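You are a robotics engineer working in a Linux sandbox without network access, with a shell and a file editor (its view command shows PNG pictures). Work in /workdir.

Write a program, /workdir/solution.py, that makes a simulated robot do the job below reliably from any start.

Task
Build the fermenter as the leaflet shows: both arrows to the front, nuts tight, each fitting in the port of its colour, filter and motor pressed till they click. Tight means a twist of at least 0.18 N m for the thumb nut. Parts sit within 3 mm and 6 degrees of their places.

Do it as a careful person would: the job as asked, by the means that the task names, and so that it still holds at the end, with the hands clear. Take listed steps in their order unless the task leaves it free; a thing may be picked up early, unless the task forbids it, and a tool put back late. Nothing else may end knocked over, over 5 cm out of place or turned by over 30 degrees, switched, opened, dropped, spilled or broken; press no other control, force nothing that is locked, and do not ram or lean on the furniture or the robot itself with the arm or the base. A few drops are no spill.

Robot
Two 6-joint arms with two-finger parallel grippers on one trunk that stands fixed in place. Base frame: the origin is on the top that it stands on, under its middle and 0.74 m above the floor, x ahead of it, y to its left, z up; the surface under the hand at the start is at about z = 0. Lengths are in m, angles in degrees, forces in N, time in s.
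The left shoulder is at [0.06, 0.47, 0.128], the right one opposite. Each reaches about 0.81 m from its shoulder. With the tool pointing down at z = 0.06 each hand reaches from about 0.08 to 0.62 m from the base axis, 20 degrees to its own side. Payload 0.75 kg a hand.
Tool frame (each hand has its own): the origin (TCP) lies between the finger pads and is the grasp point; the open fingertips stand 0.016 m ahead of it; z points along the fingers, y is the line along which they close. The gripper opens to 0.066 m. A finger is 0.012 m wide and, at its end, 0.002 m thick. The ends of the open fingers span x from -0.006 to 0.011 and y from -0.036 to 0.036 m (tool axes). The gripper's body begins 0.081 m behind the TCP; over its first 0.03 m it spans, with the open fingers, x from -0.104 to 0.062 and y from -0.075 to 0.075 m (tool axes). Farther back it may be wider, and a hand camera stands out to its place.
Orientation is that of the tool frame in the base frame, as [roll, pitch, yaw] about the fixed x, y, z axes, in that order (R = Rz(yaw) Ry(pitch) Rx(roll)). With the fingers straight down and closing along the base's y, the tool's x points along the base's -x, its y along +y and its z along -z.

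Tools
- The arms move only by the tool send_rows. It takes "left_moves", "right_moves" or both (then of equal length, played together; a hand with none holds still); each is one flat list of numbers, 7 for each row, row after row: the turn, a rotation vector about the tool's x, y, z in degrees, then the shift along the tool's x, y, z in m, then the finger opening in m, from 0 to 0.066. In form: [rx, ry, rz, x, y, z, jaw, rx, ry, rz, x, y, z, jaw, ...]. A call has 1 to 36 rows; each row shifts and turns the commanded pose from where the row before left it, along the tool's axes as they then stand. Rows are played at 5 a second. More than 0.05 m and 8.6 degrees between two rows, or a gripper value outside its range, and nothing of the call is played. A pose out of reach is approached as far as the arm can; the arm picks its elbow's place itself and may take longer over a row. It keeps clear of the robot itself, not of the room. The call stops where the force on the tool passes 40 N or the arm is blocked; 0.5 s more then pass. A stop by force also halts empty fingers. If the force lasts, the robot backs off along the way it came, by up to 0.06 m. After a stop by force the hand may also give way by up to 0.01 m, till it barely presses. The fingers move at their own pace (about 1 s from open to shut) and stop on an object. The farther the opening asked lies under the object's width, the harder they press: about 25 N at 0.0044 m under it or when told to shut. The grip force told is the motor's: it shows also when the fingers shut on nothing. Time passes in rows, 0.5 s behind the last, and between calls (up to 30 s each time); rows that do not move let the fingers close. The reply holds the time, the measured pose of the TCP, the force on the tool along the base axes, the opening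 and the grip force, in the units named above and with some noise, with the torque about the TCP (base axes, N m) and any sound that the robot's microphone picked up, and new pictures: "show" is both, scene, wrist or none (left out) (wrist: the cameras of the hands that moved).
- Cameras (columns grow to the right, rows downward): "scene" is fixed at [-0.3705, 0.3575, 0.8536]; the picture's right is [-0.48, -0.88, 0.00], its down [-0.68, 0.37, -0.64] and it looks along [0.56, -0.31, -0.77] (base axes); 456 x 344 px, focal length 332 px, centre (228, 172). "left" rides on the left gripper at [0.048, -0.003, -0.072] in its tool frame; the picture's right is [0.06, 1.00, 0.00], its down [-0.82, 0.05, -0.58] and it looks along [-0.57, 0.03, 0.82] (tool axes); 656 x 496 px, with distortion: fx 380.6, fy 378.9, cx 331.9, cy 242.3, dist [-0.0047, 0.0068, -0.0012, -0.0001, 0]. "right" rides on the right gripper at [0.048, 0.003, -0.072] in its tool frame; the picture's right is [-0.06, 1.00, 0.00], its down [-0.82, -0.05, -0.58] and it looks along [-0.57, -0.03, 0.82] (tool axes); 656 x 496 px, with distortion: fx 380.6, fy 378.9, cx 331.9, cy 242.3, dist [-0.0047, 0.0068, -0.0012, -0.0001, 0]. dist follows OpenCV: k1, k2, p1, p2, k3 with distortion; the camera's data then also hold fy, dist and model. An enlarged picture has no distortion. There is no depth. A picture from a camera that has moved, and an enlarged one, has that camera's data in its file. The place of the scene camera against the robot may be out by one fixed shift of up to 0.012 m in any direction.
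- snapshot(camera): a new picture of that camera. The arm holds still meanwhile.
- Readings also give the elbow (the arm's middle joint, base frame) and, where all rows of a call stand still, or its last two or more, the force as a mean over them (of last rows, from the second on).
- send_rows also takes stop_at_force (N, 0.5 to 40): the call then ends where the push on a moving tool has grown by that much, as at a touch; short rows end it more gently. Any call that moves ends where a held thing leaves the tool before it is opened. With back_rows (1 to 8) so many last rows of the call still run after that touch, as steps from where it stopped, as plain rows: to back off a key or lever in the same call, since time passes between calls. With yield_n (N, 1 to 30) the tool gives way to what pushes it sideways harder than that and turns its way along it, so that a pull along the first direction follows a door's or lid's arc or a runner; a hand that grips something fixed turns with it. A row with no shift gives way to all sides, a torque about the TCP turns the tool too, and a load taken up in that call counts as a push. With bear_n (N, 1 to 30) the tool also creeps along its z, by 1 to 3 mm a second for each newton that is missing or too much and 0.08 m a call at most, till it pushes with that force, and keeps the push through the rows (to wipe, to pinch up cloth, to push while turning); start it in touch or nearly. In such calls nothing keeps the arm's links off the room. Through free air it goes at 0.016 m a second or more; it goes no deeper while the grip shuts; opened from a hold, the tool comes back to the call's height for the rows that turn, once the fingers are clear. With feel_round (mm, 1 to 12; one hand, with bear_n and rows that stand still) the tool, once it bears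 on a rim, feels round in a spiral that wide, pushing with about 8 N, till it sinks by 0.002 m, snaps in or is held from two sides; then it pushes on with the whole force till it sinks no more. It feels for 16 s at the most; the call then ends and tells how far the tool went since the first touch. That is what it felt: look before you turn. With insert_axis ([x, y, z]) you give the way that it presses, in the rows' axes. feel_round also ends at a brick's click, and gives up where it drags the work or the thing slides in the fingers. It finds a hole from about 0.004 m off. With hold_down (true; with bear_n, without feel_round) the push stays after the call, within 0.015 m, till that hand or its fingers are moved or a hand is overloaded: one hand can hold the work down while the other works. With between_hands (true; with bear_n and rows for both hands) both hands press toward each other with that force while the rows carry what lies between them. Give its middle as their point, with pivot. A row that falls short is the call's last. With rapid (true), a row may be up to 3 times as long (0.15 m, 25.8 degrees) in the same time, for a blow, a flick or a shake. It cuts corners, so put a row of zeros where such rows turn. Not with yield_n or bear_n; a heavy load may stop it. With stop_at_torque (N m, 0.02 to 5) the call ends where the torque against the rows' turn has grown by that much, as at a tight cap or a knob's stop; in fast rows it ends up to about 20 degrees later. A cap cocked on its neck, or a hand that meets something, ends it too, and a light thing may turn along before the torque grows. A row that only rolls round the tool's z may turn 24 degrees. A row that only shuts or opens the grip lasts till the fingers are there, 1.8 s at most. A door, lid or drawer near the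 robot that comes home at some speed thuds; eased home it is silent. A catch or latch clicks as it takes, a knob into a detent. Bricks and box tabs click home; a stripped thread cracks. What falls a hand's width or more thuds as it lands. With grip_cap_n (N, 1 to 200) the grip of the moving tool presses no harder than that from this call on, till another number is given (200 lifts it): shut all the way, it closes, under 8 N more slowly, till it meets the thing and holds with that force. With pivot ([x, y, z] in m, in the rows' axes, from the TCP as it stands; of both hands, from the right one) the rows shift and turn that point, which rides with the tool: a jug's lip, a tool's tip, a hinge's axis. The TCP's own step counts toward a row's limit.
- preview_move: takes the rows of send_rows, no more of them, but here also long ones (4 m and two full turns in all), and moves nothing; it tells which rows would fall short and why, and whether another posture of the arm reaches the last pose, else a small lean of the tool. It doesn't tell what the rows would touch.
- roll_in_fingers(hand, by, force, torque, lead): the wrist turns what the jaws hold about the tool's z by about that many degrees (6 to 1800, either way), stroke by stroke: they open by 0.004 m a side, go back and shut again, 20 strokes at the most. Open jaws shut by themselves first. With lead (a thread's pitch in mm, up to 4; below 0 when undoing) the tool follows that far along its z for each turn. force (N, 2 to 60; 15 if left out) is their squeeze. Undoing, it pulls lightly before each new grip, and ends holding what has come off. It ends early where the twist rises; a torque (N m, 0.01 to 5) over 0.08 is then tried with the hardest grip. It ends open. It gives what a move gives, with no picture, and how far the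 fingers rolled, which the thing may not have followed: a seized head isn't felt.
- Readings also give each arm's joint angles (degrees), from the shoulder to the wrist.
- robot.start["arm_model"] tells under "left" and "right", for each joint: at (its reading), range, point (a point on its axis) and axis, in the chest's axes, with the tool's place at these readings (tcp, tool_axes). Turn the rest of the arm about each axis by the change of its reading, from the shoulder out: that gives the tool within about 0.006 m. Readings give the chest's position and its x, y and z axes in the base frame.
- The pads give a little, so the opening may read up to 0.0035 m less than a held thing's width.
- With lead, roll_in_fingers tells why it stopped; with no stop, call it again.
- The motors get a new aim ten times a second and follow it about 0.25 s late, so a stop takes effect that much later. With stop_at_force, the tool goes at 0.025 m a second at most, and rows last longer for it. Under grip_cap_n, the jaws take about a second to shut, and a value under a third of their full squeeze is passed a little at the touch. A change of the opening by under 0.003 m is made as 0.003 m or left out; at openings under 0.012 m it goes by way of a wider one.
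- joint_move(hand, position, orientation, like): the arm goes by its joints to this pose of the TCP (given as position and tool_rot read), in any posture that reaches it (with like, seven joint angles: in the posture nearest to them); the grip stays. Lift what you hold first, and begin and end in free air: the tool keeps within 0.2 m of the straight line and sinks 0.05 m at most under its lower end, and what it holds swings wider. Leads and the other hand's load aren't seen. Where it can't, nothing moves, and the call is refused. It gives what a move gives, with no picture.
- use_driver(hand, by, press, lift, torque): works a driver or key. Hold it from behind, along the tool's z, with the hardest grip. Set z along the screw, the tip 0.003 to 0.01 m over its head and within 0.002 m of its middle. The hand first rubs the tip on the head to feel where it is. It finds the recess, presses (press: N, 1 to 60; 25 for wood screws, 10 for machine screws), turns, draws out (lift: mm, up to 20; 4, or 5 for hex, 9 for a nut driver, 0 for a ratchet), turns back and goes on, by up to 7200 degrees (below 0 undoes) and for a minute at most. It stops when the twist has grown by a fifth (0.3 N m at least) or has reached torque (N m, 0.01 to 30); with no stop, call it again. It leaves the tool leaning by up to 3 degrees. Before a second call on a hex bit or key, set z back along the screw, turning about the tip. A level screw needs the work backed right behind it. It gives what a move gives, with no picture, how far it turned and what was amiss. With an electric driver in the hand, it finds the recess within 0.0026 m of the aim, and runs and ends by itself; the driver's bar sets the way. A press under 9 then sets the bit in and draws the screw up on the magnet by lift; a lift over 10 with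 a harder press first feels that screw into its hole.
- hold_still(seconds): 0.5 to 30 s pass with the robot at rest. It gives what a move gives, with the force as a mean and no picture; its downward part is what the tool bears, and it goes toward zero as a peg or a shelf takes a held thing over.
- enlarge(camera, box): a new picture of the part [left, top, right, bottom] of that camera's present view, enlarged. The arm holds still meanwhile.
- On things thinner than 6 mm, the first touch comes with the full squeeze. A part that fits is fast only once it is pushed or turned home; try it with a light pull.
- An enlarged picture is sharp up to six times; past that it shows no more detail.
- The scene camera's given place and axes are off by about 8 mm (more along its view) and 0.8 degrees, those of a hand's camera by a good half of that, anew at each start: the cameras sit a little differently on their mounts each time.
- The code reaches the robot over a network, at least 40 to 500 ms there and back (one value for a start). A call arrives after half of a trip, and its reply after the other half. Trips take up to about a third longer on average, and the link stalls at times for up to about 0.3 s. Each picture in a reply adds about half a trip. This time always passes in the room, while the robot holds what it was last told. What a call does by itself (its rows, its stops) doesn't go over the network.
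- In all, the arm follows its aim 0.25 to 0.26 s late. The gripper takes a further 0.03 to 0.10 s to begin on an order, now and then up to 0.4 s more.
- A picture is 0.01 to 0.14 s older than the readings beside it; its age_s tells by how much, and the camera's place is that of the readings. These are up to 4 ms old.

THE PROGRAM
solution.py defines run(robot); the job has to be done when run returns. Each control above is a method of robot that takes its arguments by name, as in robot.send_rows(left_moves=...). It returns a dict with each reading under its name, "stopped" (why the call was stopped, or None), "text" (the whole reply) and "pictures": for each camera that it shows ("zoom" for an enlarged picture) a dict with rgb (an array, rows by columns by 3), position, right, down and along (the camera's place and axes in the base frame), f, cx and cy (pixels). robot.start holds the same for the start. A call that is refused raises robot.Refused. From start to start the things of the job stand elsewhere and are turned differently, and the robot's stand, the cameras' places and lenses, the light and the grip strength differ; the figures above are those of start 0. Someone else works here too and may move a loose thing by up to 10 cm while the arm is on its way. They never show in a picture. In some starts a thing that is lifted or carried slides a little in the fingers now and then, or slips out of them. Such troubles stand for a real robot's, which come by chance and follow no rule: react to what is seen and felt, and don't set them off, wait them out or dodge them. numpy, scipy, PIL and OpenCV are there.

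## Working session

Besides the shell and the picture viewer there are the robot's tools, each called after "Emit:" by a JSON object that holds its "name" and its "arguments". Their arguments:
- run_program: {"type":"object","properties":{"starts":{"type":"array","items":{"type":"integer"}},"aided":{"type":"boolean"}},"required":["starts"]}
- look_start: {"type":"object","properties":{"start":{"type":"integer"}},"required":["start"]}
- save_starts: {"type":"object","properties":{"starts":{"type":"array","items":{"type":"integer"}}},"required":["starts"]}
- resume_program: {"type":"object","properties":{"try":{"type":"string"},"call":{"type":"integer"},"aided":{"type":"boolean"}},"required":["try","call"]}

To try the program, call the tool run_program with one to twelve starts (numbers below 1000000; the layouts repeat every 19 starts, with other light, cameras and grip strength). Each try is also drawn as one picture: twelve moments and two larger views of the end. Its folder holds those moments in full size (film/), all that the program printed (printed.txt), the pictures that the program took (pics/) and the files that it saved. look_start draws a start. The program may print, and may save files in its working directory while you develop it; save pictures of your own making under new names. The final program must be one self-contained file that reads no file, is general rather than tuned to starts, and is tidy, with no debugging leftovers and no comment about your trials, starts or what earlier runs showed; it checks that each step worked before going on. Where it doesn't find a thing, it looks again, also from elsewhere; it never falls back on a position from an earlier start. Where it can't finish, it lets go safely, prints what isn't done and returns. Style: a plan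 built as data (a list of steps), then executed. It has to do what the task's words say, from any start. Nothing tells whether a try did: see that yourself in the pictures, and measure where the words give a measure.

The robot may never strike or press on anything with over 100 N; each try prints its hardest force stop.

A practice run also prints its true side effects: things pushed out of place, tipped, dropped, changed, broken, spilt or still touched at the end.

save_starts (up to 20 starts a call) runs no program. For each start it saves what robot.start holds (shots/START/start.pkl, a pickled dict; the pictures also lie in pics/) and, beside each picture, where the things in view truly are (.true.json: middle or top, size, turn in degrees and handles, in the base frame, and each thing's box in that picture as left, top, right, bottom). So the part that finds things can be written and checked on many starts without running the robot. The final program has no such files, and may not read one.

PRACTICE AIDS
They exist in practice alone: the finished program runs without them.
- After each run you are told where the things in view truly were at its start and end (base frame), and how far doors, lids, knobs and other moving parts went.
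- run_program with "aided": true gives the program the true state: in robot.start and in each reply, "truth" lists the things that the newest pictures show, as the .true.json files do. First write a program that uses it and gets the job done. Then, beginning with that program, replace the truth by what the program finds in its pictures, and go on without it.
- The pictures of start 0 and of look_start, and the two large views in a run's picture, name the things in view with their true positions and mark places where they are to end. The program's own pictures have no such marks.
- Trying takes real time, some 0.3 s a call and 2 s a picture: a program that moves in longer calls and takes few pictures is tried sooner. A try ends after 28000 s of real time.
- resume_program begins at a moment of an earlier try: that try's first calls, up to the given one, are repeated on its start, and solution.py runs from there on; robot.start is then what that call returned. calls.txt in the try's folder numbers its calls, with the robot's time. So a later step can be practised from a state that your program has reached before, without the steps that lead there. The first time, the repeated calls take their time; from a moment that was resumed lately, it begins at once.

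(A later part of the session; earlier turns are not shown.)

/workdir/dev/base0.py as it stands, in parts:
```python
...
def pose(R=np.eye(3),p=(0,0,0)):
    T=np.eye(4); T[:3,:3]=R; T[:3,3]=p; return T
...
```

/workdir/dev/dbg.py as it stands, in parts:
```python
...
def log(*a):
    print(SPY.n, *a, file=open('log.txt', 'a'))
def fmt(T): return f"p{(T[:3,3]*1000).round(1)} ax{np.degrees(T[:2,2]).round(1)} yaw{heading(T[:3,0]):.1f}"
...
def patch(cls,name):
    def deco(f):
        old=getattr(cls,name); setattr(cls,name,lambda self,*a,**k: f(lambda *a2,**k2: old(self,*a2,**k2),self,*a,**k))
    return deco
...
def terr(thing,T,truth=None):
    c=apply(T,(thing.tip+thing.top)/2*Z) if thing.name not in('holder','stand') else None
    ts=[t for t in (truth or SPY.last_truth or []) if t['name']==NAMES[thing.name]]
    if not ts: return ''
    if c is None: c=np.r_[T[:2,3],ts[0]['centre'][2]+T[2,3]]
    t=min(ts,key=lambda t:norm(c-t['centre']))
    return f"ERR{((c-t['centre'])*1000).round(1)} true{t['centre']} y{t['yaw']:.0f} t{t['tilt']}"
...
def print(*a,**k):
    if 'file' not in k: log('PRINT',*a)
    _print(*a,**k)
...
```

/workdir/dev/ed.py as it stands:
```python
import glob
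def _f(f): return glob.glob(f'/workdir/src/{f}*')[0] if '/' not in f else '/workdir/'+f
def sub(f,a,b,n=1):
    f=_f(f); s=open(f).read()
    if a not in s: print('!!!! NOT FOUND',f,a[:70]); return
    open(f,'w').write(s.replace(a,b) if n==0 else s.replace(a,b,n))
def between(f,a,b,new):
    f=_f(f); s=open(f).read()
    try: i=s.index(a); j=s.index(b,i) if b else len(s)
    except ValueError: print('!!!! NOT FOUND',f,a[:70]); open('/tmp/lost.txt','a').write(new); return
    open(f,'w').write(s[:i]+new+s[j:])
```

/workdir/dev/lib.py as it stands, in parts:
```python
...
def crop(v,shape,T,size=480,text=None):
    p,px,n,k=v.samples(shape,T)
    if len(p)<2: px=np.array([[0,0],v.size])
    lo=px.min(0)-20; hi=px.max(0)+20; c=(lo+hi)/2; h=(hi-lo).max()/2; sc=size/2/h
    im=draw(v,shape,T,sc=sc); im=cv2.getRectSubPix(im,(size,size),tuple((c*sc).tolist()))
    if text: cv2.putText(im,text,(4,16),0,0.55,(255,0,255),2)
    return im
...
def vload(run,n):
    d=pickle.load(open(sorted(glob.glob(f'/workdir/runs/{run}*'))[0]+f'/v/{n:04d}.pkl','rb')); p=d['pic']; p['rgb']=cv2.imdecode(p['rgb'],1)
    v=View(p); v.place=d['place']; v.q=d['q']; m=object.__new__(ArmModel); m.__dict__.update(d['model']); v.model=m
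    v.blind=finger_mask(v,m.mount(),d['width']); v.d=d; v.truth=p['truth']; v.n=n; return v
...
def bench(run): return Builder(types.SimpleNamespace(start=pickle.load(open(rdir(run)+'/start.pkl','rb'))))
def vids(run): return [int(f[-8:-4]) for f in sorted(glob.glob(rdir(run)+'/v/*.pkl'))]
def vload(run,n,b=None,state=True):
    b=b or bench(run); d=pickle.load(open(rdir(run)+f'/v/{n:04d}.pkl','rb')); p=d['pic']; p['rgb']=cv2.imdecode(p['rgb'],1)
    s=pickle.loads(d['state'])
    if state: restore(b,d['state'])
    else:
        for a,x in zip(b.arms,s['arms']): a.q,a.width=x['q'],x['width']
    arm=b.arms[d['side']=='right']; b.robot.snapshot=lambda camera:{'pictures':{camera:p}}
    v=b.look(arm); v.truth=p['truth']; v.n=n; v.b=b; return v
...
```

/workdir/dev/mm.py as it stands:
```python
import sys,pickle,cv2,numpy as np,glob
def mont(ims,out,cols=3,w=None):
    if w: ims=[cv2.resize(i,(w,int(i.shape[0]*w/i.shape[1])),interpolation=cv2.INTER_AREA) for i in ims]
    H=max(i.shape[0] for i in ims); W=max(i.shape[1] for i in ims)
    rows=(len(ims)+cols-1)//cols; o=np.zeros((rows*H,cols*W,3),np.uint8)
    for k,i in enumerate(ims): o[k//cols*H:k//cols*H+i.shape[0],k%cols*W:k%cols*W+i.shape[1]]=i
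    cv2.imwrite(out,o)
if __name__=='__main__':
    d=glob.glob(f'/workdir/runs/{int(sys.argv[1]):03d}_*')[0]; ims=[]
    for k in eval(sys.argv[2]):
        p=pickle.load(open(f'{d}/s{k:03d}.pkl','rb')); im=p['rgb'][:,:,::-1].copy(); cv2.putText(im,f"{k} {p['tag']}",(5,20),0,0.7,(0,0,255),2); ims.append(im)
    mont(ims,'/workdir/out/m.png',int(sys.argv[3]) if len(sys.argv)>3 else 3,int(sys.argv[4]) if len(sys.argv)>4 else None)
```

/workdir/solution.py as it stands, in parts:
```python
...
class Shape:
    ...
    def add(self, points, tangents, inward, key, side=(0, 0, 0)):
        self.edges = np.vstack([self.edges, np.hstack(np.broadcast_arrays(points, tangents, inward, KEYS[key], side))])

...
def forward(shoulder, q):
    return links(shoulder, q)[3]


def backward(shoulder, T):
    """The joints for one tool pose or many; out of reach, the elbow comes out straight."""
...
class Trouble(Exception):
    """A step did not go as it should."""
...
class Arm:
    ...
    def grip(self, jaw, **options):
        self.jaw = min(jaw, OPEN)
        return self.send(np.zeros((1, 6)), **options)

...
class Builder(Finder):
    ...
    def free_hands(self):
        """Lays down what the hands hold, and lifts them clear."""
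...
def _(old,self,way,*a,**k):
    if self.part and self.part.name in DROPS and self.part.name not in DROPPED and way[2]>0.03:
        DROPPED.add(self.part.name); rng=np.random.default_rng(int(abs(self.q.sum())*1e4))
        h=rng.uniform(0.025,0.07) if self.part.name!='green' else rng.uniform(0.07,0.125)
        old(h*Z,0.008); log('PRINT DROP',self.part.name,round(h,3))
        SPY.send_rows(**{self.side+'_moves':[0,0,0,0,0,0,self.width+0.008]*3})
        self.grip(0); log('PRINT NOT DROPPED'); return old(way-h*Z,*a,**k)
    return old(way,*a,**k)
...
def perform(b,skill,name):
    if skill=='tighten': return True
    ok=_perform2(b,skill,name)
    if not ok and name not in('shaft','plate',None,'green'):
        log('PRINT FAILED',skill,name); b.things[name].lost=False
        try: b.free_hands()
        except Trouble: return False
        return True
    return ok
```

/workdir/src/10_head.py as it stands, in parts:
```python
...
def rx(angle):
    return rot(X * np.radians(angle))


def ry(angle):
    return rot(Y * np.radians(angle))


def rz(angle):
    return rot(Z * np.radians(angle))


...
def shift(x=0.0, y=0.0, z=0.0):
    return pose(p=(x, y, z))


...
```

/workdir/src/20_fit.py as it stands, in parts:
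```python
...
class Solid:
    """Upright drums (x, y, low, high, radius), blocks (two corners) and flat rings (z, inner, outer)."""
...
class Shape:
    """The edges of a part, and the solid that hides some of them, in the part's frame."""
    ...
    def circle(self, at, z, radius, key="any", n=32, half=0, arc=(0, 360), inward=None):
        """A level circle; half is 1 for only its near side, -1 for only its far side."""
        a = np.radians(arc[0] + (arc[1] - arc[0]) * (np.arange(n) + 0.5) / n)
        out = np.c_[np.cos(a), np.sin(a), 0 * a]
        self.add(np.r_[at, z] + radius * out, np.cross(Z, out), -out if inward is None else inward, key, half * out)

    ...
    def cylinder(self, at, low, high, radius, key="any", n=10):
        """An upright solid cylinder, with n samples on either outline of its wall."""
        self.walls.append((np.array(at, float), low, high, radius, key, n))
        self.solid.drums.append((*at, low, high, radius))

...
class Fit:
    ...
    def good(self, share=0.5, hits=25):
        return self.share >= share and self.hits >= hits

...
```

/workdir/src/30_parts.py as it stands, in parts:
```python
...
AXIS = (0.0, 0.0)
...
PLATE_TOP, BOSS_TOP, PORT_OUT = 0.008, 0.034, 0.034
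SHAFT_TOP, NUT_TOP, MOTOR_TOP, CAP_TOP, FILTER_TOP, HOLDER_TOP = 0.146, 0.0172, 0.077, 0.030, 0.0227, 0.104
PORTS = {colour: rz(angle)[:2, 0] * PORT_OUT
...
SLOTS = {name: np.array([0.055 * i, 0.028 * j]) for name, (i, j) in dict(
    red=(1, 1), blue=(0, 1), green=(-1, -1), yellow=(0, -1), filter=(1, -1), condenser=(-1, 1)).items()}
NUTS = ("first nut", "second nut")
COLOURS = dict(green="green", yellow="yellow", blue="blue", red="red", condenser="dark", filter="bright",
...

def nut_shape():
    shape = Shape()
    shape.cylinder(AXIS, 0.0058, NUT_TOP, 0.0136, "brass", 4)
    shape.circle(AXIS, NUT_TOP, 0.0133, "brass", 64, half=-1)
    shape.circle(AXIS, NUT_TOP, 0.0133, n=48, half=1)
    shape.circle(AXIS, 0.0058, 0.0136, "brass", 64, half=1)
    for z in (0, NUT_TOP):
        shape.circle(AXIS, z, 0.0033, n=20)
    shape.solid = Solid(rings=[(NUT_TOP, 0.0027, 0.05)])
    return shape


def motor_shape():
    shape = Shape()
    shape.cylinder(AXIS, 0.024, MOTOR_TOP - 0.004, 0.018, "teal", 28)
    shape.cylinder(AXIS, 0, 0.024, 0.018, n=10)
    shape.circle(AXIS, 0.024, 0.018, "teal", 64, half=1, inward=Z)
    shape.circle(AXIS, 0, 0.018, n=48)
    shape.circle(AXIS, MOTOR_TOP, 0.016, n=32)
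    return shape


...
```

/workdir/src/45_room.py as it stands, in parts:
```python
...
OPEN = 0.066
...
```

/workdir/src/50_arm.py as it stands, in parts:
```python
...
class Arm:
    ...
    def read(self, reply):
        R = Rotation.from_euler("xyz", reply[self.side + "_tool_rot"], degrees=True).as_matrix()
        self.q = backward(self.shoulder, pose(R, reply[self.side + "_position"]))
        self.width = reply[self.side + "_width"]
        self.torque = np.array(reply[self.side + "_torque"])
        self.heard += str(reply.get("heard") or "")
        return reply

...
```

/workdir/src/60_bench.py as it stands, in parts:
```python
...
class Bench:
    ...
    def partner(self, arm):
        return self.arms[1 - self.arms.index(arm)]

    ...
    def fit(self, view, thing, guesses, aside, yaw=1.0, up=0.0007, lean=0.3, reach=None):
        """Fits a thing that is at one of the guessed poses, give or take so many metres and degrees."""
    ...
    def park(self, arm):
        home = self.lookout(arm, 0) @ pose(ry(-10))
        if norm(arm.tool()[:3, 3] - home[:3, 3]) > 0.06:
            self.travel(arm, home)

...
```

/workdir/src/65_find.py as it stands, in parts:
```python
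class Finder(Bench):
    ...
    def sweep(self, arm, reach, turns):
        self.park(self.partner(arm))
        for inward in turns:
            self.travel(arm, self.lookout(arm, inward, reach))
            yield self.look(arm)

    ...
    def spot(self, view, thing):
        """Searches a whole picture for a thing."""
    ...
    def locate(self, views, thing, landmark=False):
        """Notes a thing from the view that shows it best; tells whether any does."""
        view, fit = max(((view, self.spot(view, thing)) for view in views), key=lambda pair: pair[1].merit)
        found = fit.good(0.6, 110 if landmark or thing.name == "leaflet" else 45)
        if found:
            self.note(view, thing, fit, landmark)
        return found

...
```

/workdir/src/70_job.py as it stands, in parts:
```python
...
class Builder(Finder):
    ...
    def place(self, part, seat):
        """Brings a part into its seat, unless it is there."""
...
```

View /workdir/out/m.png

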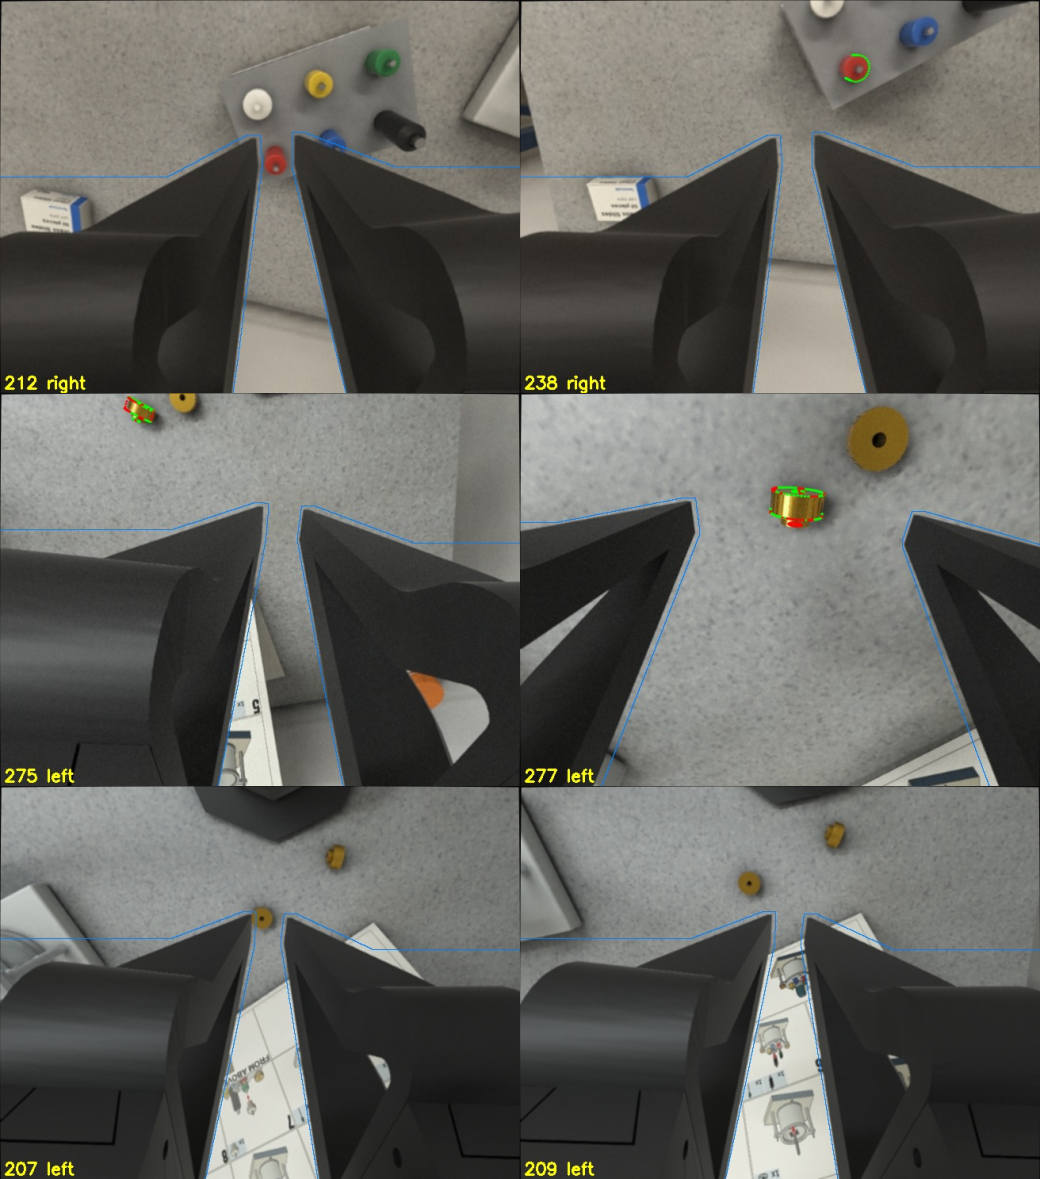

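```bash
cd /workdir && python - <<'EOF'
exec(open('/workdir/dev/ed.py').read())
between('30',"def nut_shape","def motor_shape",'''def nut_shape():
    shape = Shape()
    for low, high, radius, n in ((0, NUT_HUB, 0.007, 24), (NUT_HUB, NUT_TOP, 0.0136, 64)):
        shape.cylinder(AXIS, low, high, radius, "brass", 4)
        shape.circle(AXIS, low, radius, "brass", n, half=1, inward=Z)
    shape.circle(AXIS, NUT_TOP, 0.0133, "brass", 64, half=-1)
    shape.circle(AXIS, NUT_TOP, 0.0133, n=48, half=1)
    for z in (0, NUT_TOP):
        shape.circle(AXIS, z, 0.0033, n=20)
    around_bore = [(*rz(angle)[:2, 0] * (0.0036 + half), low, NUT_TOP, half)
                   for low, half, step in ((0, 0.0017, 30), (NUT_HUB, 0.0048, 45)) for angle in range(0, 360, step)]
    shape.solid = Solid(around_bore, rings=[(NUT_TOP, 0.0027, 0.05)])  # from above, only the top is distinct
    return shape


''')
sub('30',"SHAFT_TOP, NUT_TOP, MOTOR_TOP, CAP_TOP, FILTER_TOP, HOLDER_TOP = 0.146, 0.0172, 0.077, 0.030, 0.0227, 0.104",
 "SHAFT_TOP, MOTOR_TOP, CAP_TOP, FILTER_TOP, HOLDER_TOP = 0.146, 0.077, 0.030, 0.0227, 0.104\nNUT_HUB, NUT_TOP = 0.0058, 0.0172")
sub('65',"""        self.park(self.partner(arm))
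        for inward in turns:""","""        self.park(self.partner(arm))
        arm.jaw = OPEN
        for inward in turns:""")
sub('65',"""        found = fit.good(0.6, 110 if landmark or thing.name == "leaflet" else 45)
""","""        found = fit.good(0.6, 110 if landmark or thing.name == "leaflet" else 45)
        found = found or thing.name in SLOTS and fit.good(0.8, 25)
""")
EOF
cat > dev/d1.py <<'EOF'
from lib import *
ims=[]
for run,name,lo,hi in eval(sys.argv[1]):
    b=bench(run)
    for n in [n for n in vids(run) if lo<=n<=hi]:
        v=vload(run,n,b); th=b.things[name]; th.lost=True
        f=b.spot(v,th); T=v.place@f.T
        if f.hits:
            print(run,n,f'{f.hits}/{f.count}',fmt(T),terr(th,T,v.truth))
            if f.good(0.5,25): ims.append(crop(v,th.shape,f.T,260,f'{n} {f.hits}/{f.count}'))
if ims: mont(ims[:15],'/workdir/out/m.png',5,260)
EOF
cd dev && python d1.py "[('037_start58','first nut',273,300),('037_start62','first nut',207,240)]"
```

```text
037_start58 273 28/40 p[154.9 300.3  -0. ] ax[-0.  0.] yaw-0.0 ERR[ 1.9  3.3 -4.4] true[0.153, 0.297, 0.013] y48 t90
037_start58 275 74/133 p[163.9 292.   13.4] ax[-43.5  37.3] yaw-29.4 ERR[4.4 0.6 0.4] true[0.153, 0.297, 0.013] y48 t90
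037_start58 277 79/127 p[163.  292.4  13.4] ax[-42.7  38.2] yaw-53.7 ERR[3.6 1.1 0.4] true[0.153, 0.297, 0.013] y48 t90
037_start58 281 43/83 p[153.3 301.2  -0.1] ax[0. 0.] yaw0.1 ERR[ 0.3  4.2 -4.5] true[0.153, 0.297, 0.013] y48 t90
037_start58 283 74/123 p[164.  292.3  13.4] ax[-43.9  36.8] yaw-28.8 ERR[4.4 0.8 0.4] true[0.153, 0.297, 0.013] y48 t90
037_start58 285 102/135 p[163.6 292.5  13.4] ax[-42.1  38.8] yaw-35.8 ERR[4.3 1.3 0.4] true[0.153, 0.297, 0.013] y48 t90
037_start58 287 49/84 p[153.2 300.7  -0. ] ax[0. 0.] yaw0.1 ERR[ 0.2  3.7 -4.4] true[0.153, 0.297, 0.013] y48 t90
037_start58 289 62/112 p[163.3 291.6  13.4] ax[-40.7  40.3] yaw-47.6 ERR[4.2 0.6 0.4] true[0.153, 0.297, 0.013] y48 t90
037_start58 294 48/140 p[ 194.  -347.4  159.5] ax[-43.9  36.8] yaw-31.9 ERR[  34.4 -638.8  146.5] true[0.153, 0.297, 0.013] y48 t90
037_start58 296 44/66 p[181.7 -78.5 159.5] ax[-14.  -55.6] yaw71.5 ERR[  26.6 -383.8  146.5] true[0.153, 0.297, 0.013] y48 t90
037_start58 298 57/75 p[145.8 304.2  13.5] ax[ 43.8 -37. ] yaw-45.2 ERR[-0.6  1.6  0.5] true[0.153, 0.297, 0.013] y48 t90
037_start62 207 54/124 p[227.6 491.7  13.5] ax[-50.1 -27.8] yaw-145.9 ERR[13.1 -0.5  0.5] true[0.207, 0.488, 0.013] y-32 t90
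037_start62 209 36/76 p[226.  499.5   4.8] ax[-23.4 -31. ] yaw-127.0 ERR[15.5  6.9 -1.9] true[0.207, 0.488, 0.013] y-32 t90
037_start62 211 38/82 p[231.  483.5  13.5] ax[-47.3  32.4] yaw-23.2 ERR[16.9  0.4  0.5] true[0.207, 0.488, 0.013] y-32 t90
037_start62 213 20/83 p[-72.5 146.2   4.7] ax[-38.8  -3.2] yaw-175.2 ERR[-318.4 -232.2    2. ] true[0.24, 0.378, 0.009] y77 t0
037_start62 215 14/77 p[ -78.9 -187.9    4.9] ax[ 36.7 -12.7] yaw-19.1 ERR[-313.3 -567.9    2.2] true[0.24, 0.378, 0.009] y77 t0
037_start62 218 26/77 p[ 344.  -660.9   13.2] ax[10.  56.4] yaw83.7 ERR[  105.5 -1030.4     4.2] true[0.24, 0.378, 0.009] y77 t0
037_start62 222 49/77 p[184.3  -5.3 145.7] ax[0.  0.1] yaw-0.1 ERR[ -55.7 -383.3  145.3] true[0.24, 0.378, 0.009] y77 t0
037_start62 225 62/156 p[ 123.8 -635.8   13.4] ax[57.1 -4.3] yaw97.7 ERR[ -107.6 -1014.4     4.4] true[0.24, 0.378, 0.009] y77 t0
037_start62 230 56/108 p[212.  488.1   4.8] ax[36.1 14.4] yaw21.7 ERR[10.4  2.3 -1.9] true[0.207, 0.488, 0.013] y-32 t90
037_start62 233 109/118 p[ 266.2 -230.1  121.2] ax[57.   5.9] yaw-102.3 ERR[  34.7 -607.2  112.2] true[0.24, 0.378, 0.009] y77 t0
037_start62 237 73/131 p[225.7 499.2  13.6] ax[-30.5 -48.5] yaw54.1 ERR[14.2  3.9  0.6] true[0.207, 0.488, 0.013] y-32 t90
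037_start62 239 63/144 p[-59.    5.5  13.1] ax[ 51.1 -25.9] yaw2.2 ERR[-291.3 -376.4    4.1] true[0.24, 0.378, 0.009] y77 t0
```

View /workdir/out/m.png

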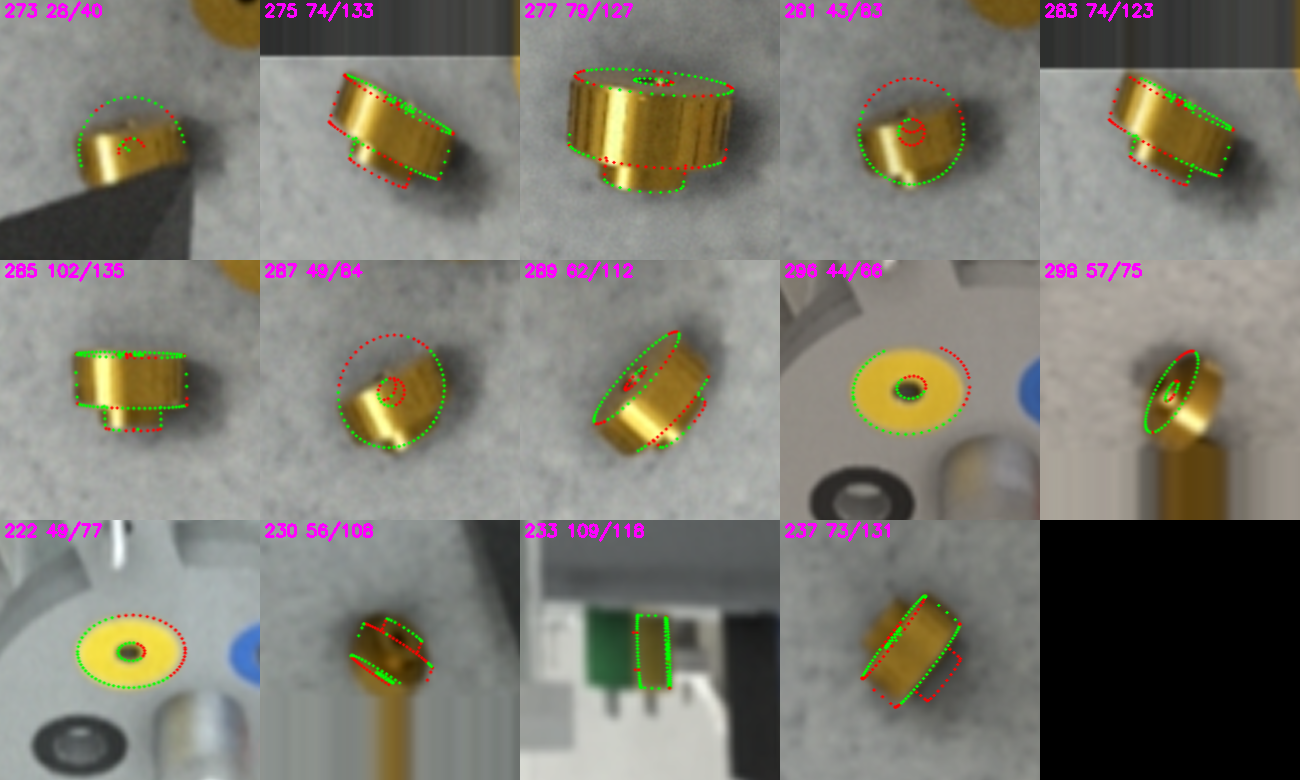

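```bash
cd /workdir/dev && cat > d2.py <<'EOF'
from lib import *
def mk(h0,h1,r0,r1,key):
    shape = Shape()
    for low, high, radius, n in ((h0, h1, r0, 24), (h1, NUT_TOP, r1, 48)):
        shape.cylinder(AXIS, low, high, radius, "brass", n//6)
        shape.circle(AXIS, low, radius, key, n, half=1, inward=Z)
    shape.circle(AXIS, NUT_TOP, 0.0133, "brass", 64, half=-1)
    shape.circle(AXIS, NUT_TOP, 0.0133, n=48, half=1)
    for z in (0, NUT_TOP):
        shape.circle(AXIS, z, 0.0033, n=20)
    shape.solid=nut_shape().solid
    return shape
V=[]
for run,ns,T in (('037_start58',(275,277,281,283,285,287,289),pose(rz(138)@ry(90),(0.1635,0.292,0.0135))),('037_start62',(207,209,237),None)):
    b=bench(run)
    if T is None: T=pose(rz(-122)@ry(90),(0.2195,0.488,0.0135))@shift(z=-0.009)
    for n in ns: V.append((vload(run,n,b),T))
th=None
def go(sh,ims=None):
    out=[]
    for v,T in V:
        th=v.b.things['first nut']; th.shape=sh
        fs=[v.b.fit(v,th,[G],0.002,5) for G in (T,T@shift(z=0.018)@pose(rx(180)))]; f=max(fs,key=lambda f:f.merit); out.append(f.share)
        if ims is not None: ims.append(crop(v,sh,f.T,260,f'{v.n} {f.hits}/{f.count} {min(x.share for x in fs):.2f}'))
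    return np.array(out)
best=None
for h0,h1,r0,r1,key in [(h0,h1,0.007,0.0136,k) for h0,h1 in((0,0.0058),(-0.0004,0.0054),(-0.0008,0.005),(-0.0012,0.0046),(0.0005,0.0063)) for k in('brass','any')]:
    s=go(mk(h0,h1,r0,r1,key)); print(h0,h1,key,s.round(2),s.mean().round(3))
    if best is None or s.mean()>best[0]: best=(s.mean(),(h0,h1,r0,r1,key))
ims=[]; go(mk(*best[1]),ims); mont(ims,'/workdir/out/m.png',5,260)
EOF
python d2.py
```

```text
0 0.0058 brass [0.55 0.65 0.52 0.62 0.72 0.45 0.58 0.68 0.63 0.63] 0.603
0 0.0058 any [0.58 0.59 0.51 0.66 0.8  0.57 0.55 0.66 0.59 0.54] 0.604
-0.0004 0.0054 brass [0.54 0.59 0.51 0.52 0.68 0.53 0.55 0.67 0.63 0.69] 0.59
-0.0004 0.0054 any [0.61 0.69 0.54 0.67 0.73 0.61 0.54 0.65 0.57 0.52] 0.613
-0.0008 0.005 brass [0.6  0.54 0.55 0.58 0.65 0.57 0.5  0.72 0.63 0.65] 0.598
-0.0008 0.005 any [0.59 0.6  0.56 0.62 0.63 0.63 0.56 0.66 0.53 0.52] 0.59
-0.0012 0.0046 brass [0.6  0.48 0.56 0.62 0.68 0.58 0.48 0.65 0.54 0.55] 0.573
-0.0012 0.0046 any [0.55 0.52 0.56 0.56 0.57 0.62 0.51 0.55 0.5  0.51] 0.546
0.0005 0.0063 brass [0.54 0.57 0.43 0.55 0.7  0.41 0.55 0.54 0.56 0.55] 0.541
0.0005 0.0063 any [0.58 0.47 0.48 0.6  0.76 0.45 0.51 0.62 0.47 0.55] 0.549
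```

View /workdir/out/m.png

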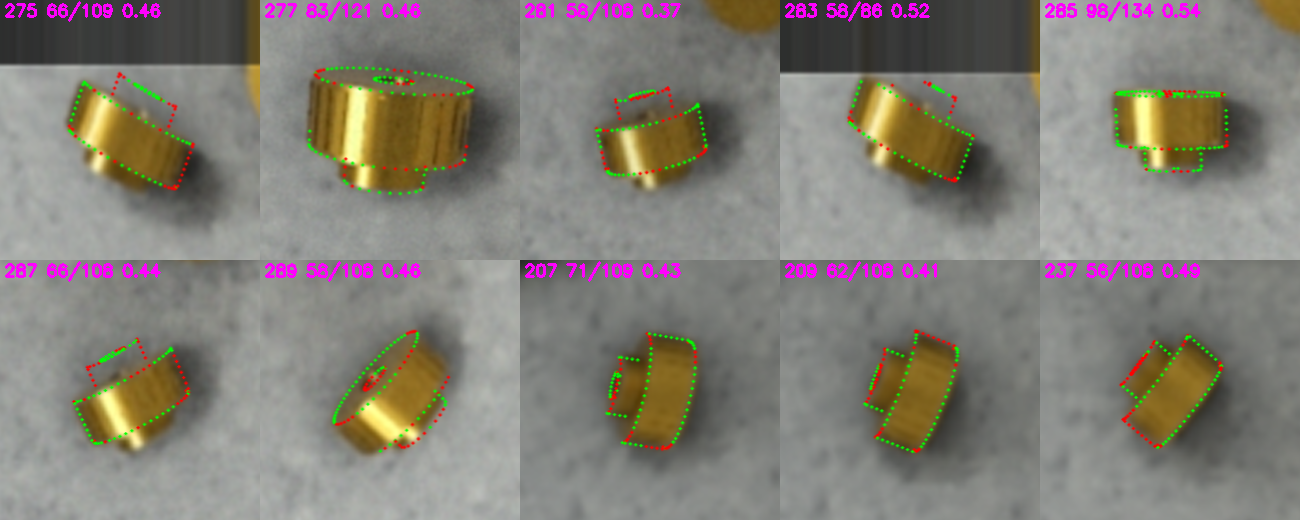

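```bash
cd /workdir && cp src_old5/30_parts.py src/30_parts.py && cat > dev/drop.py <<'EOF'

DROPPED=set(); DROPS=['red','yellow','condenser','filter']; SKIP=['shaft','first nut','second nut','blue','motor']
@patch(Arm,'move')
def _(old,self,way,*a,**k):
    if self.part and self.part.name in DROPS and self.part.name not in DROPPED and way[2]>0.03:
        DROPPED.add(self.part.name); rng=np.random.default_rng(int(abs(self.q.sum())*1e4))
        h=rng.uniform(0.025,0.06) if self.part.name!='yellow' else way[2]
        old(h*Z,0.008); log('PRINT DROP',self.part.name,round(h,3))
        if self.part.name=='yellow': old(rng.uniform(0.01,0.12)*Y,0.012)
        SPY.send_rows(**{self.side+'_moves':[0,0,0,0,0,0,self.width+0.02]*3+[0,0,0,0,0,-0.01,self.width+0.02]*2}); self.aim=backward(self.shoulder,forward(self.shoulder,self.aim)@shift(z=-0.02))
        self.grip(0); log('PRINT NOT DROPPED'); return old(way-h*Z,*a,**k)
    return old(way,*a,**k)
GONE=set()
@patch(Finder,'find')
def _(old,self,thing):
    if thing in GONE: raise Trouble('gone')
    try: old(thing)
    except Trouble: GONE.add(thing); raise
_perform2=perform
def perform(b,skill,name):
    if skill=='tighten' or name in SKIP: return True
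    ok=_perform2(b,skill,name)
    if not ok and name not in('shaft','plate',None):
        log('PRINT FAILED',skill,name); b.things[name].lost=False; SKIP.append(name)
        try: b.free_hands()
        except Trouble: return False
        return True
    return ok
EOF
cat src/*.py dev/dbg.py dev/drop.py > solution.py; python -c "import solution"
```

```text
(no output)
```

Emit:
{"name": "run_program", "arguments": {"starts": [37,58,60,61,62,72], "aided": true}}

```text
start 37: the program ran to its end; ended at 729 s after 363 calls; force stops 0; side effects: none; picture: runs/038_start37/film.png
truly, at the start (base frame, m): stirrer shaft middle [0.237, 0.17, 0.073], turned -19.0 degrees; head plate middle [0.007, 0.201, 0.017], turned -75.0 degrees; acidity probe middle [0.336, -0.366, 0.082], turned -55.0 degrees; oxygen probe middle [0.305, -0.321, 0.082], turned -55.0 degrees; temperature probe middle [0.259, -0.353, 0.084], turned -55.0 degrees; air pipe middle [0.227, -0.308, 0.079], turned -55.0 degrees; condenser middle [0.273, -0.276, 0.131], turned -55.0 degrees; thumb nut middle [0.153, 0.299, 0.009], turned 162.0 degrees; thumb nut middle [0.242, 0.286, 0.009], turned -148.0 degrees; air filter middle [0.291, -0.398, 0.122], turned 125.0 degrees; stirrer motor middle [0.006, -0.214, 0.018], turned -126.0 degrees; reagent jar cap middle [0.548, 0.56, 0.098], turned -75.0 degrees; probe holder middle [0.282, -0.337, 0.057], turned -55.0 degrees; leaflet middle [0.435, 0.264, 0.133], turned -89.0 degrees; reagent jar middle [0.548, 0.56, 0.052], turned -75.0 degrees; glass slide carton middle [0.548, -0.63, 0.014], turned -83.0 degrees
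truly, at the end (base frame, m): stirrer shaft middle [0.237, 0.17, 0.073], turned -19.0 degrees; head plate middle [0.169, -0.049, 0.155], turned -90.0 degrees; acidity probe middle [0.141, -0.029, 0.124], turned 54.0 degrees; oxygen probe middle [0.303, -0.305, 0.082], turned -50.0 degrees; temperature probe middle [0.113, -0.232, 0.01], turned -135.0 degrees; air pipe middle [0.18, -0.017, 0.121], turned -40.0 degrees; condenser middle [0.278, -0.309, 0.116], turned 10.0 degrees; thumb nut middle [0.153, 0.299, 0.009], turned 162.0 degrees; thumb nut middle [0.242, 0.286, 0.009], turned -148.0 degrees; air filter middle [0.18, -0.017, 0.194], turned 161.0 degrees; stirrer motor middle [0.006, -0.214, 0.018], turned -126.0 degrees; probe holder middle [0.28, -0.322, 0.057], turned -57.0 degrees; leaflet middle [0.435, 0.264, 0.133], turned -89.0 degrees
place plate: the plate is not where it was
place red: the red slipped from the fingers
place yellow: the yellow slipped from the fingers
place yellow: the yellow does not go into its seat
place yellow: the yellow is not where it was
place yellow: the yellow is not where it was
place yellow: the yellow is not where it was
place condenser: the condenser slipped from the fingers
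place condenser: no grip suits the condenser
place condenser: no grip suits the condenser
place condenser: no grip suits the condenser
place condenser: no grip suits the condenser
place filter: the filter slipped from the fingers
The fermenter is built.

start 58: the program ran to its end; ended at 665 s after 307 calls; force stops 0; side effects: none; picture: runs/038_start58/film.png
truly, at the start (base frame, m): stirrer shaft middle [0.278, 0.176, 0.073], turned -12.0 degrees; head plate middle [0.06, 0.198, 0.017], turned 100.0 degrees; acidity probe middle [0.247, -0.389, 0.082], turned -84.0 degrees; oxygen probe middle [0.241, -0.335, 0.082], turned -84.0 degrees; temperature probe middle [0.186, -0.341, 0.084], turned -84.0 degrees; air pipe middle [0.18, -0.286, 0.079], turned -84.0 degrees; condenser middle [0.235, -0.28, 0.131], turned -84.0 degrees; thumb nut middle [0.15, 0.347, 0.009], turned -88.0 degrees; thumb nut middle [0.18, 0.295, 0.009], turned 129.0 degrees; air filter middle [0.192, -0.395, 0.122], turned 96.0 degrees; stirrer motor middle [0.035, -0.254, 0.018], turned 71.0 degrees; probe holder middle [0.213, -0.338, 0.057], turned -84.0 degrees; reagent jar cap middle [0.548, 0.56, 0.098], turned -75.0 degrees; reagent jar middle [0.548, 0.56, 0.052], turned -75.0 degrees; leaflet middle [0.491, 0.164, 0.133], turned -85.0 degrees
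truly, at the end (base frame, m): stirrer shaft middle [0.278, 0.176, 0.073], turned -12.0 degrees; head plate middle [0.168, -0.049, 0.155], turned -90.0 degrees; acidity probe middle [0.141, -0.029, 0.124], turned 33.0 degrees; oxygen probe middle [0.241, -0.335, 0.082], turned -84.0 degrees; temperature probe middle [0.179, -0.082, 0.126], turned -33.0 degrees; air pipe middle [0.178, -0.017, 0.121], turned -62.0 degrees; condenser middle [0.202, -0.049, 0.173], turned -43.0 degrees; thumb nut middle [0.15, 0.347, 0.009], turned -88.0 degrees; thumb nut middle [0.18, 0.295, 0.009], turned 129.0 degrees; air filter middle [0.178, -0.017, 0.194], turned 179.0 degrees; stirrer motor middle [0.035, -0.254, 0.018], turned 71.0 degrees; probe holder middle [0.214, -0.338, 0.057], turned -84.0 degrees
place red: the red slipped from the fingers
place yellow: the yellow slipped from the fingers
place condenser: the condenser slipped from the fingers
place filter: the filter slipped from the fingers
The fermenter is built.

start 60: the program ran to its end; ended at 674 s after 330 calls; force stops 0; side effects: none; picture: runs/038_start60/film.png
truly, at the start (base frame, m): stirrer shaft middle [0.319, 0.0, 0.073], turned 88.0 degrees; head plate middle [0.035, 0.268, 0.017], turned 136.0 degrees; acidity probe middle [0.257, -0.327, 0.082], turned -89.0 degrees; oxygen probe middle [0.256, -0.272, 0.082], turned -89.0 degrees; temperature probe middle [0.2, -0.273, 0.084], turned -89.0 degrees; air pipe middle [0.199, -0.218, 0.079], turned -89.0 degrees; condenser middle [0.255, -0.217, 0.131], turned -89.0 degrees; thumb nut middle [0.279, 0.19, 0.009], turned 96.0 degrees; thumb nut middle [0.234, 0.25, 0.009], turned 66.0 degrees; air filter middle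 [0.201, -0.328, 0.122], turned 91.0 degrees; stirrer motor middle [0.095, -0.195, 0.018], turned 20.0 degrees; probe holder middle [0.228, -0.273, 0.057], turned -89.0 degrees; reagent jar cap middle [0.548, 0.56, 0.098], turned -75.0 degrees; reagent jar middle [0.548, 0.56, 0.052], turned -75.0 degrees; leaflet middle [0.502, 0.177, 0.133], turned -88.0 degrees
truly, at the end (base frame, m): stirrer shaft middle [0.319, 0.0, 0.073], turned 88.0 degrees; head plate middle [0.167, -0.049, 0.155], turned -90.0 degrees; acidity probe middle [0.14, -0.029, 0.124], turned 10.0 degrees; oxygen probe middle [0.256, -0.272, 0.082], turned -89.0 degrees; temperature probe middle [-0.104, -0.133, 0.01], turned -72.0 degrees; air pipe middle [0.177, -0.017, 0.121], turned -60.0 degrees; condenser middle [0.201, -0.049, 0.173], turned -66.0 degrees; thumb nut middle [0.279, 0.19, 0.009], turned 96.0 degrees; thumb nut middle [0.234, 0.25, 0.009], turned 66.0 degrees; air filter middle [0.177, -0.017, 0.194], turned 144.0 degrees; stirrer motor middle [0.095, -0.195, 0.018], turned 20.0 degrees; probe holder middle [0.229, -0.273, 0.057], turned -89.0 degrees; reagent jar cap middle [0.548, 0.56, 0.098], turned -75.0 degrees; reagent jar middle [0.548, 0.56, 0.052], turned -75.0 degrees; leaflet middle [0.502, 0.177, 0.133], turned -88.0 degrees
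place red: the red slipped from the fingers
place yellow: the yellow slipped from the fingers
place yellow: the yellow is nowhere to be seen
place yellow: gone
place yellow: gone
place yellow: gone
place condenser: the condenser slipped from the fingers
place condenser: the condenser is not where it was
place filter: the filter slipped from the fingers
The fermenter is built.

start 61: the program ran to its end; ended at 620 s after 276 calls; force stops 0; side effects: ferm condenser on the floor; picture: runs/038_start61/film.png
truly, at the start (base frame, m): stirrer shaft middle [0.235, 0.379, 0.073], turned -152.0 degrees; head plate middle [0.075, 0.161, 0.017], turned 173.0 degrees; acidity probe middle [0.21, -0.364, 0.082], turned -126.0 degrees; oxygen probe middle [0.243, -0.32, 0.082], turned -126.0 degrees; temperature probe middle [0.197, -0.287, 0.084], turned -126.0 degrees; air pipe middle [0.23, -0.243, 0.079], turned -126.0 degrees; condenser middle [0.275, -0.275, 0.131], turned -126.0 degrees; thumb nut middle [0.091, 0.279, 0.009], turned 98.0 degrees; thumb nut middle [0.218, 0.209, 0.009], turned 161.0 degrees; air filter middle [0.165, -0.332, 0.122], turned 54.0 degrees; stirrer motor middle [0.009, -0.178, 0.018], turned 41.0 degrees; probe holder middle [0.22, -0.304, 0.057], turned -126.0 degrees; reagent jar cap middle [0.548, 0.56, 0.098], turned -75.0 degrees; reagent jar middle [0.548, 0.56, 0.052], turned -75.0 degrees; leaflet middle [0.458, 0.154, 0.133], turned -104.0 degrees; fermenter stand middle [0.168, -0.05, 0.079], turned -90.0 degrees
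truly, at the end (base frame, m): stirrer shaft middle [0.235, 0.379, 0.073], turned -152.0 degrees; head plate middle [0.168, -0.05, 0.155], turned -90.0 degrees; acidity probe middle [0.14, -0.031, 0.124], turned -34.0 degrees; oxygen probe middle [0.265, -0.326, 0.082], turned -117.0 degrees; temperature probe middle [0.22, -0.155, 0.03], turned -151.0 degrees; air pipe middle [0.179, -0.019, 0.121], turned -70.0 degrees; condenser middle [0.324, -0.752, -0.728], turned -124.0 degrees; thumb nut middle [0.091, 0.279, 0.009], turned 98.0 degrees; thumb nut middle [0.218, 0.209, 0.009], turned 161.0 degrees; air filter middle [0.128, -0.375, 0.013], turned 65.0 degrees; stirrer motor middle [0.009, -0.178, 0.018], turned 41.0 degrees; probe holder middle [0.243, -0.31, 0.057], turned -128.0 degrees; reagent jar cap middle [0.548, 0.56, 0.098], turned -75.0 degrees; reagent jar middle [0.548, 0.56, 0.052], turned -75.0 degrees; leaflet middle [0.458, 0.154, 0.133], turned -104.0 degrees
place red: the red slipped from the fingers
place yellow: the yellow slipped from the fingers
place yellow: no grip suits the yellow
place yellow: no grip suits the yellow
place yellow: no grip suits the yellow
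place yellow: no grip suits the yellow
place condenser: the condenser slipped from the fingers
place condenser: the condenser is nowhere to be seen
place condenser: gone
place condenser: gone
place condenser: gone
place filter: the holder is not where it was
place filter: the holder is nowhere to be seen
place filter: gone
place filter: gone
place filter: gone
The fermenter is built.

start 62: the program ran to its end; ended at 658 s after 335 calls; force stops 0; side effects: none; picture: runs/038_start62/film.png
truly, at the start (base frame, m): stirrer shaft middle [0.19, 0.284, 0.073], turned -65.0 degrees; head plate middle [0.018, 0.277, 0.017], turned -114.0 degrees; acidity probe middle [0.332, -0.281, 0.082], turned -72.0 degrees; oxygen probe middle [0.314, -0.229, 0.082], turned -72.0 degrees; temperature probe middle [0.261, -0.247, 0.084], turned -72.0 degrees; air pipe middle [0.244, -0.195, 0.079], turned -72.0 degrees; condenser middle [0.297, -0.177, 0.131], turned -72.0 degrees; thumb nut middle [0.24, 0.378, 0.009], turned 77.0 degrees; air filter middle [0.279, -0.299, 0.122], turned 108.0 degrees; stirrer motor middle [0.096, -0.184, 0.018], turned 106.0 degrees; probe holder middle [0.288, -0.238, 0.057], turned -72.0 degrees; fermenter stand middle [0.168, 0.05, 0.079], turned -90.0 degrees; leaflet middle [0.452, 0.331, 0.133], turned -76.0 degrees
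truly, at the end (base frame, m): stirrer shaft middle [0.19, 0.284, 0.073], turned -65.0 degrees; head plate middle [0.167, 0.049, 0.155], turned -90.0 degrees; acidity probe middle [0.14, 0.07, 0.124], turned -70.0 degrees; oxygen probe middle [0.313, -0.228, 0.082], turned -72.0 degrees; temperature probe middle [0.177, 0.016, 0.126], turned -179.0 degrees; air pipe middle [0.178, 0.081, 0.121], turned -81.0 degrees; condenser middle [0.201, 0.049, 0.173], turned -61.0 degrees; thumb nut middle [0.184, 0.4, 0.009], turned 147.0 degrees; thumb nut middle [0.24, 0.378, 0.009], turned 77.0 degrees; air filter middle [0.178, 0.081, 0.194], turned 179.0 degrees; stirrer motor middle [0.096, -0.184, 0.018], turned 106.0 degrees; leaflet middle [0.452, 0.331, 0.133], turned -76.0 degrees; probe holder middle [0.285, -0.236, 0.057], turned -72.0 degrees; glass slide carton middle [0.548, -0.53, 0.014], turned -83.0 degrees
place red: the red slipped from the fingers
place yellow: the yellow slipped from the fingers
place condenser: the condenser slipped from the fingers
place filter: the filter slipped from the fingers
The fermenter is built.

start 72: the program ran to its end; ended at 655 s after 273 calls; force stops 0; side effects: none; picture: runs/038_start72/film.png
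truly, at the start (base frame, m): stirrer shaft middle [0.283, 0.203, 0.073], turned -88.0 degrees; head plate middle [0.111, 0.234, 0.017], turned 1.0 degrees; acidity probe middle [0.262, -0.325, 0.082], turned -74.0 degrees; oxygen probe middle [0.246, -0.272, 0.082], turned -74.0 degrees; temperature probe middle [0.192, -0.287, 0.084], turned -74.0 degrees; air pipe middle [0.177, -0.235, 0.079], turned -74.0 degrees; condenser middle [0.231, -0.219, 0.131], turned -74.0 degrees; thumb nut middle [0.186, 0.358, 0.009], turned 72.0 degrees; thumb nut middle [0.326, 0.373, 0.009], turned 102.0 degrees; air filter middle [0.208, -0.34, 0.122], turned 106.0 degrees; stirrer motor middle [0.018, -0.292, 0.018], turned 89.0 degrees; probe holder middle [0.219, -0.28, 0.057], turned -74.0 degrees; reagent jar cap middle [0.548, 0.61, 0.098], turned -75.0 degrees; leaflet middle [0.487, 0.298, 0.133], turned -85.0 degrees; reagent jar middle [0.548, 0.61, 0.052], turned -75.0 degrees; fermenter stand middle [0.168, 0.0, 0.079], turned -90.0 degrees
truly, at the end (base frame, m): stirrer shaft middle [0.283, 0.203, 0.073], turned -88.0 degrees; head plate middle [0.168, -0.001, 0.155], turned -90.0 degrees; acidity probe middle [0.14, 0.018, 0.124], turned 100.0 degrees; oxygen probe middle [0.247, -0.271, 0.082], turned -73.0 degrees; temperature probe middle [0.142, -0.108, 0.028], turned 45.0 degrees; air pipe middle [0.178, 0.031, 0.121], turned -50.0 degrees; condenser middle [0.201, -0.001, 0.173], turned -31.0 degrees; thumb nut middle [0.186, 0.358, 0.009], turned 72.0 degrees; thumb nut middle [0.326, 0.373, 0.009], turned 102.0 degrees; air filter middle [0.178, 0.031, 0.194], turned -177.0 degrees; stirrer motor middle [0.018, -0.292, 0.018], turned 89.0 degrees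; probe holder middle [0.221, -0.28, 0.057], turned -73.0 degrees; leaflet middle [0.487, 0.298, 0.133], turned -85.0 degrees; reagent jar cap middle [0.548, 0.61, 0.098], turned -75.0 degrees; reagent jar middle [0.548, 0.61, 0.052], turned -75.0 degrees; glass slide carton middle [0.548, -0.58, 0.014], turned -83.0 degrees
place red: the red slipped from the fingers
place yellow: the yellow slipped from the fingers
place yellow: no grip suits the yellow
place yellow: no grip suits the yellow
place yellow: no grip suits the yellow
place yellow: no grip suits the yellow
place condenser: the condenser slipped from the fingers
place filter: the filter slipped from the fingers
The fermenter is built.
```

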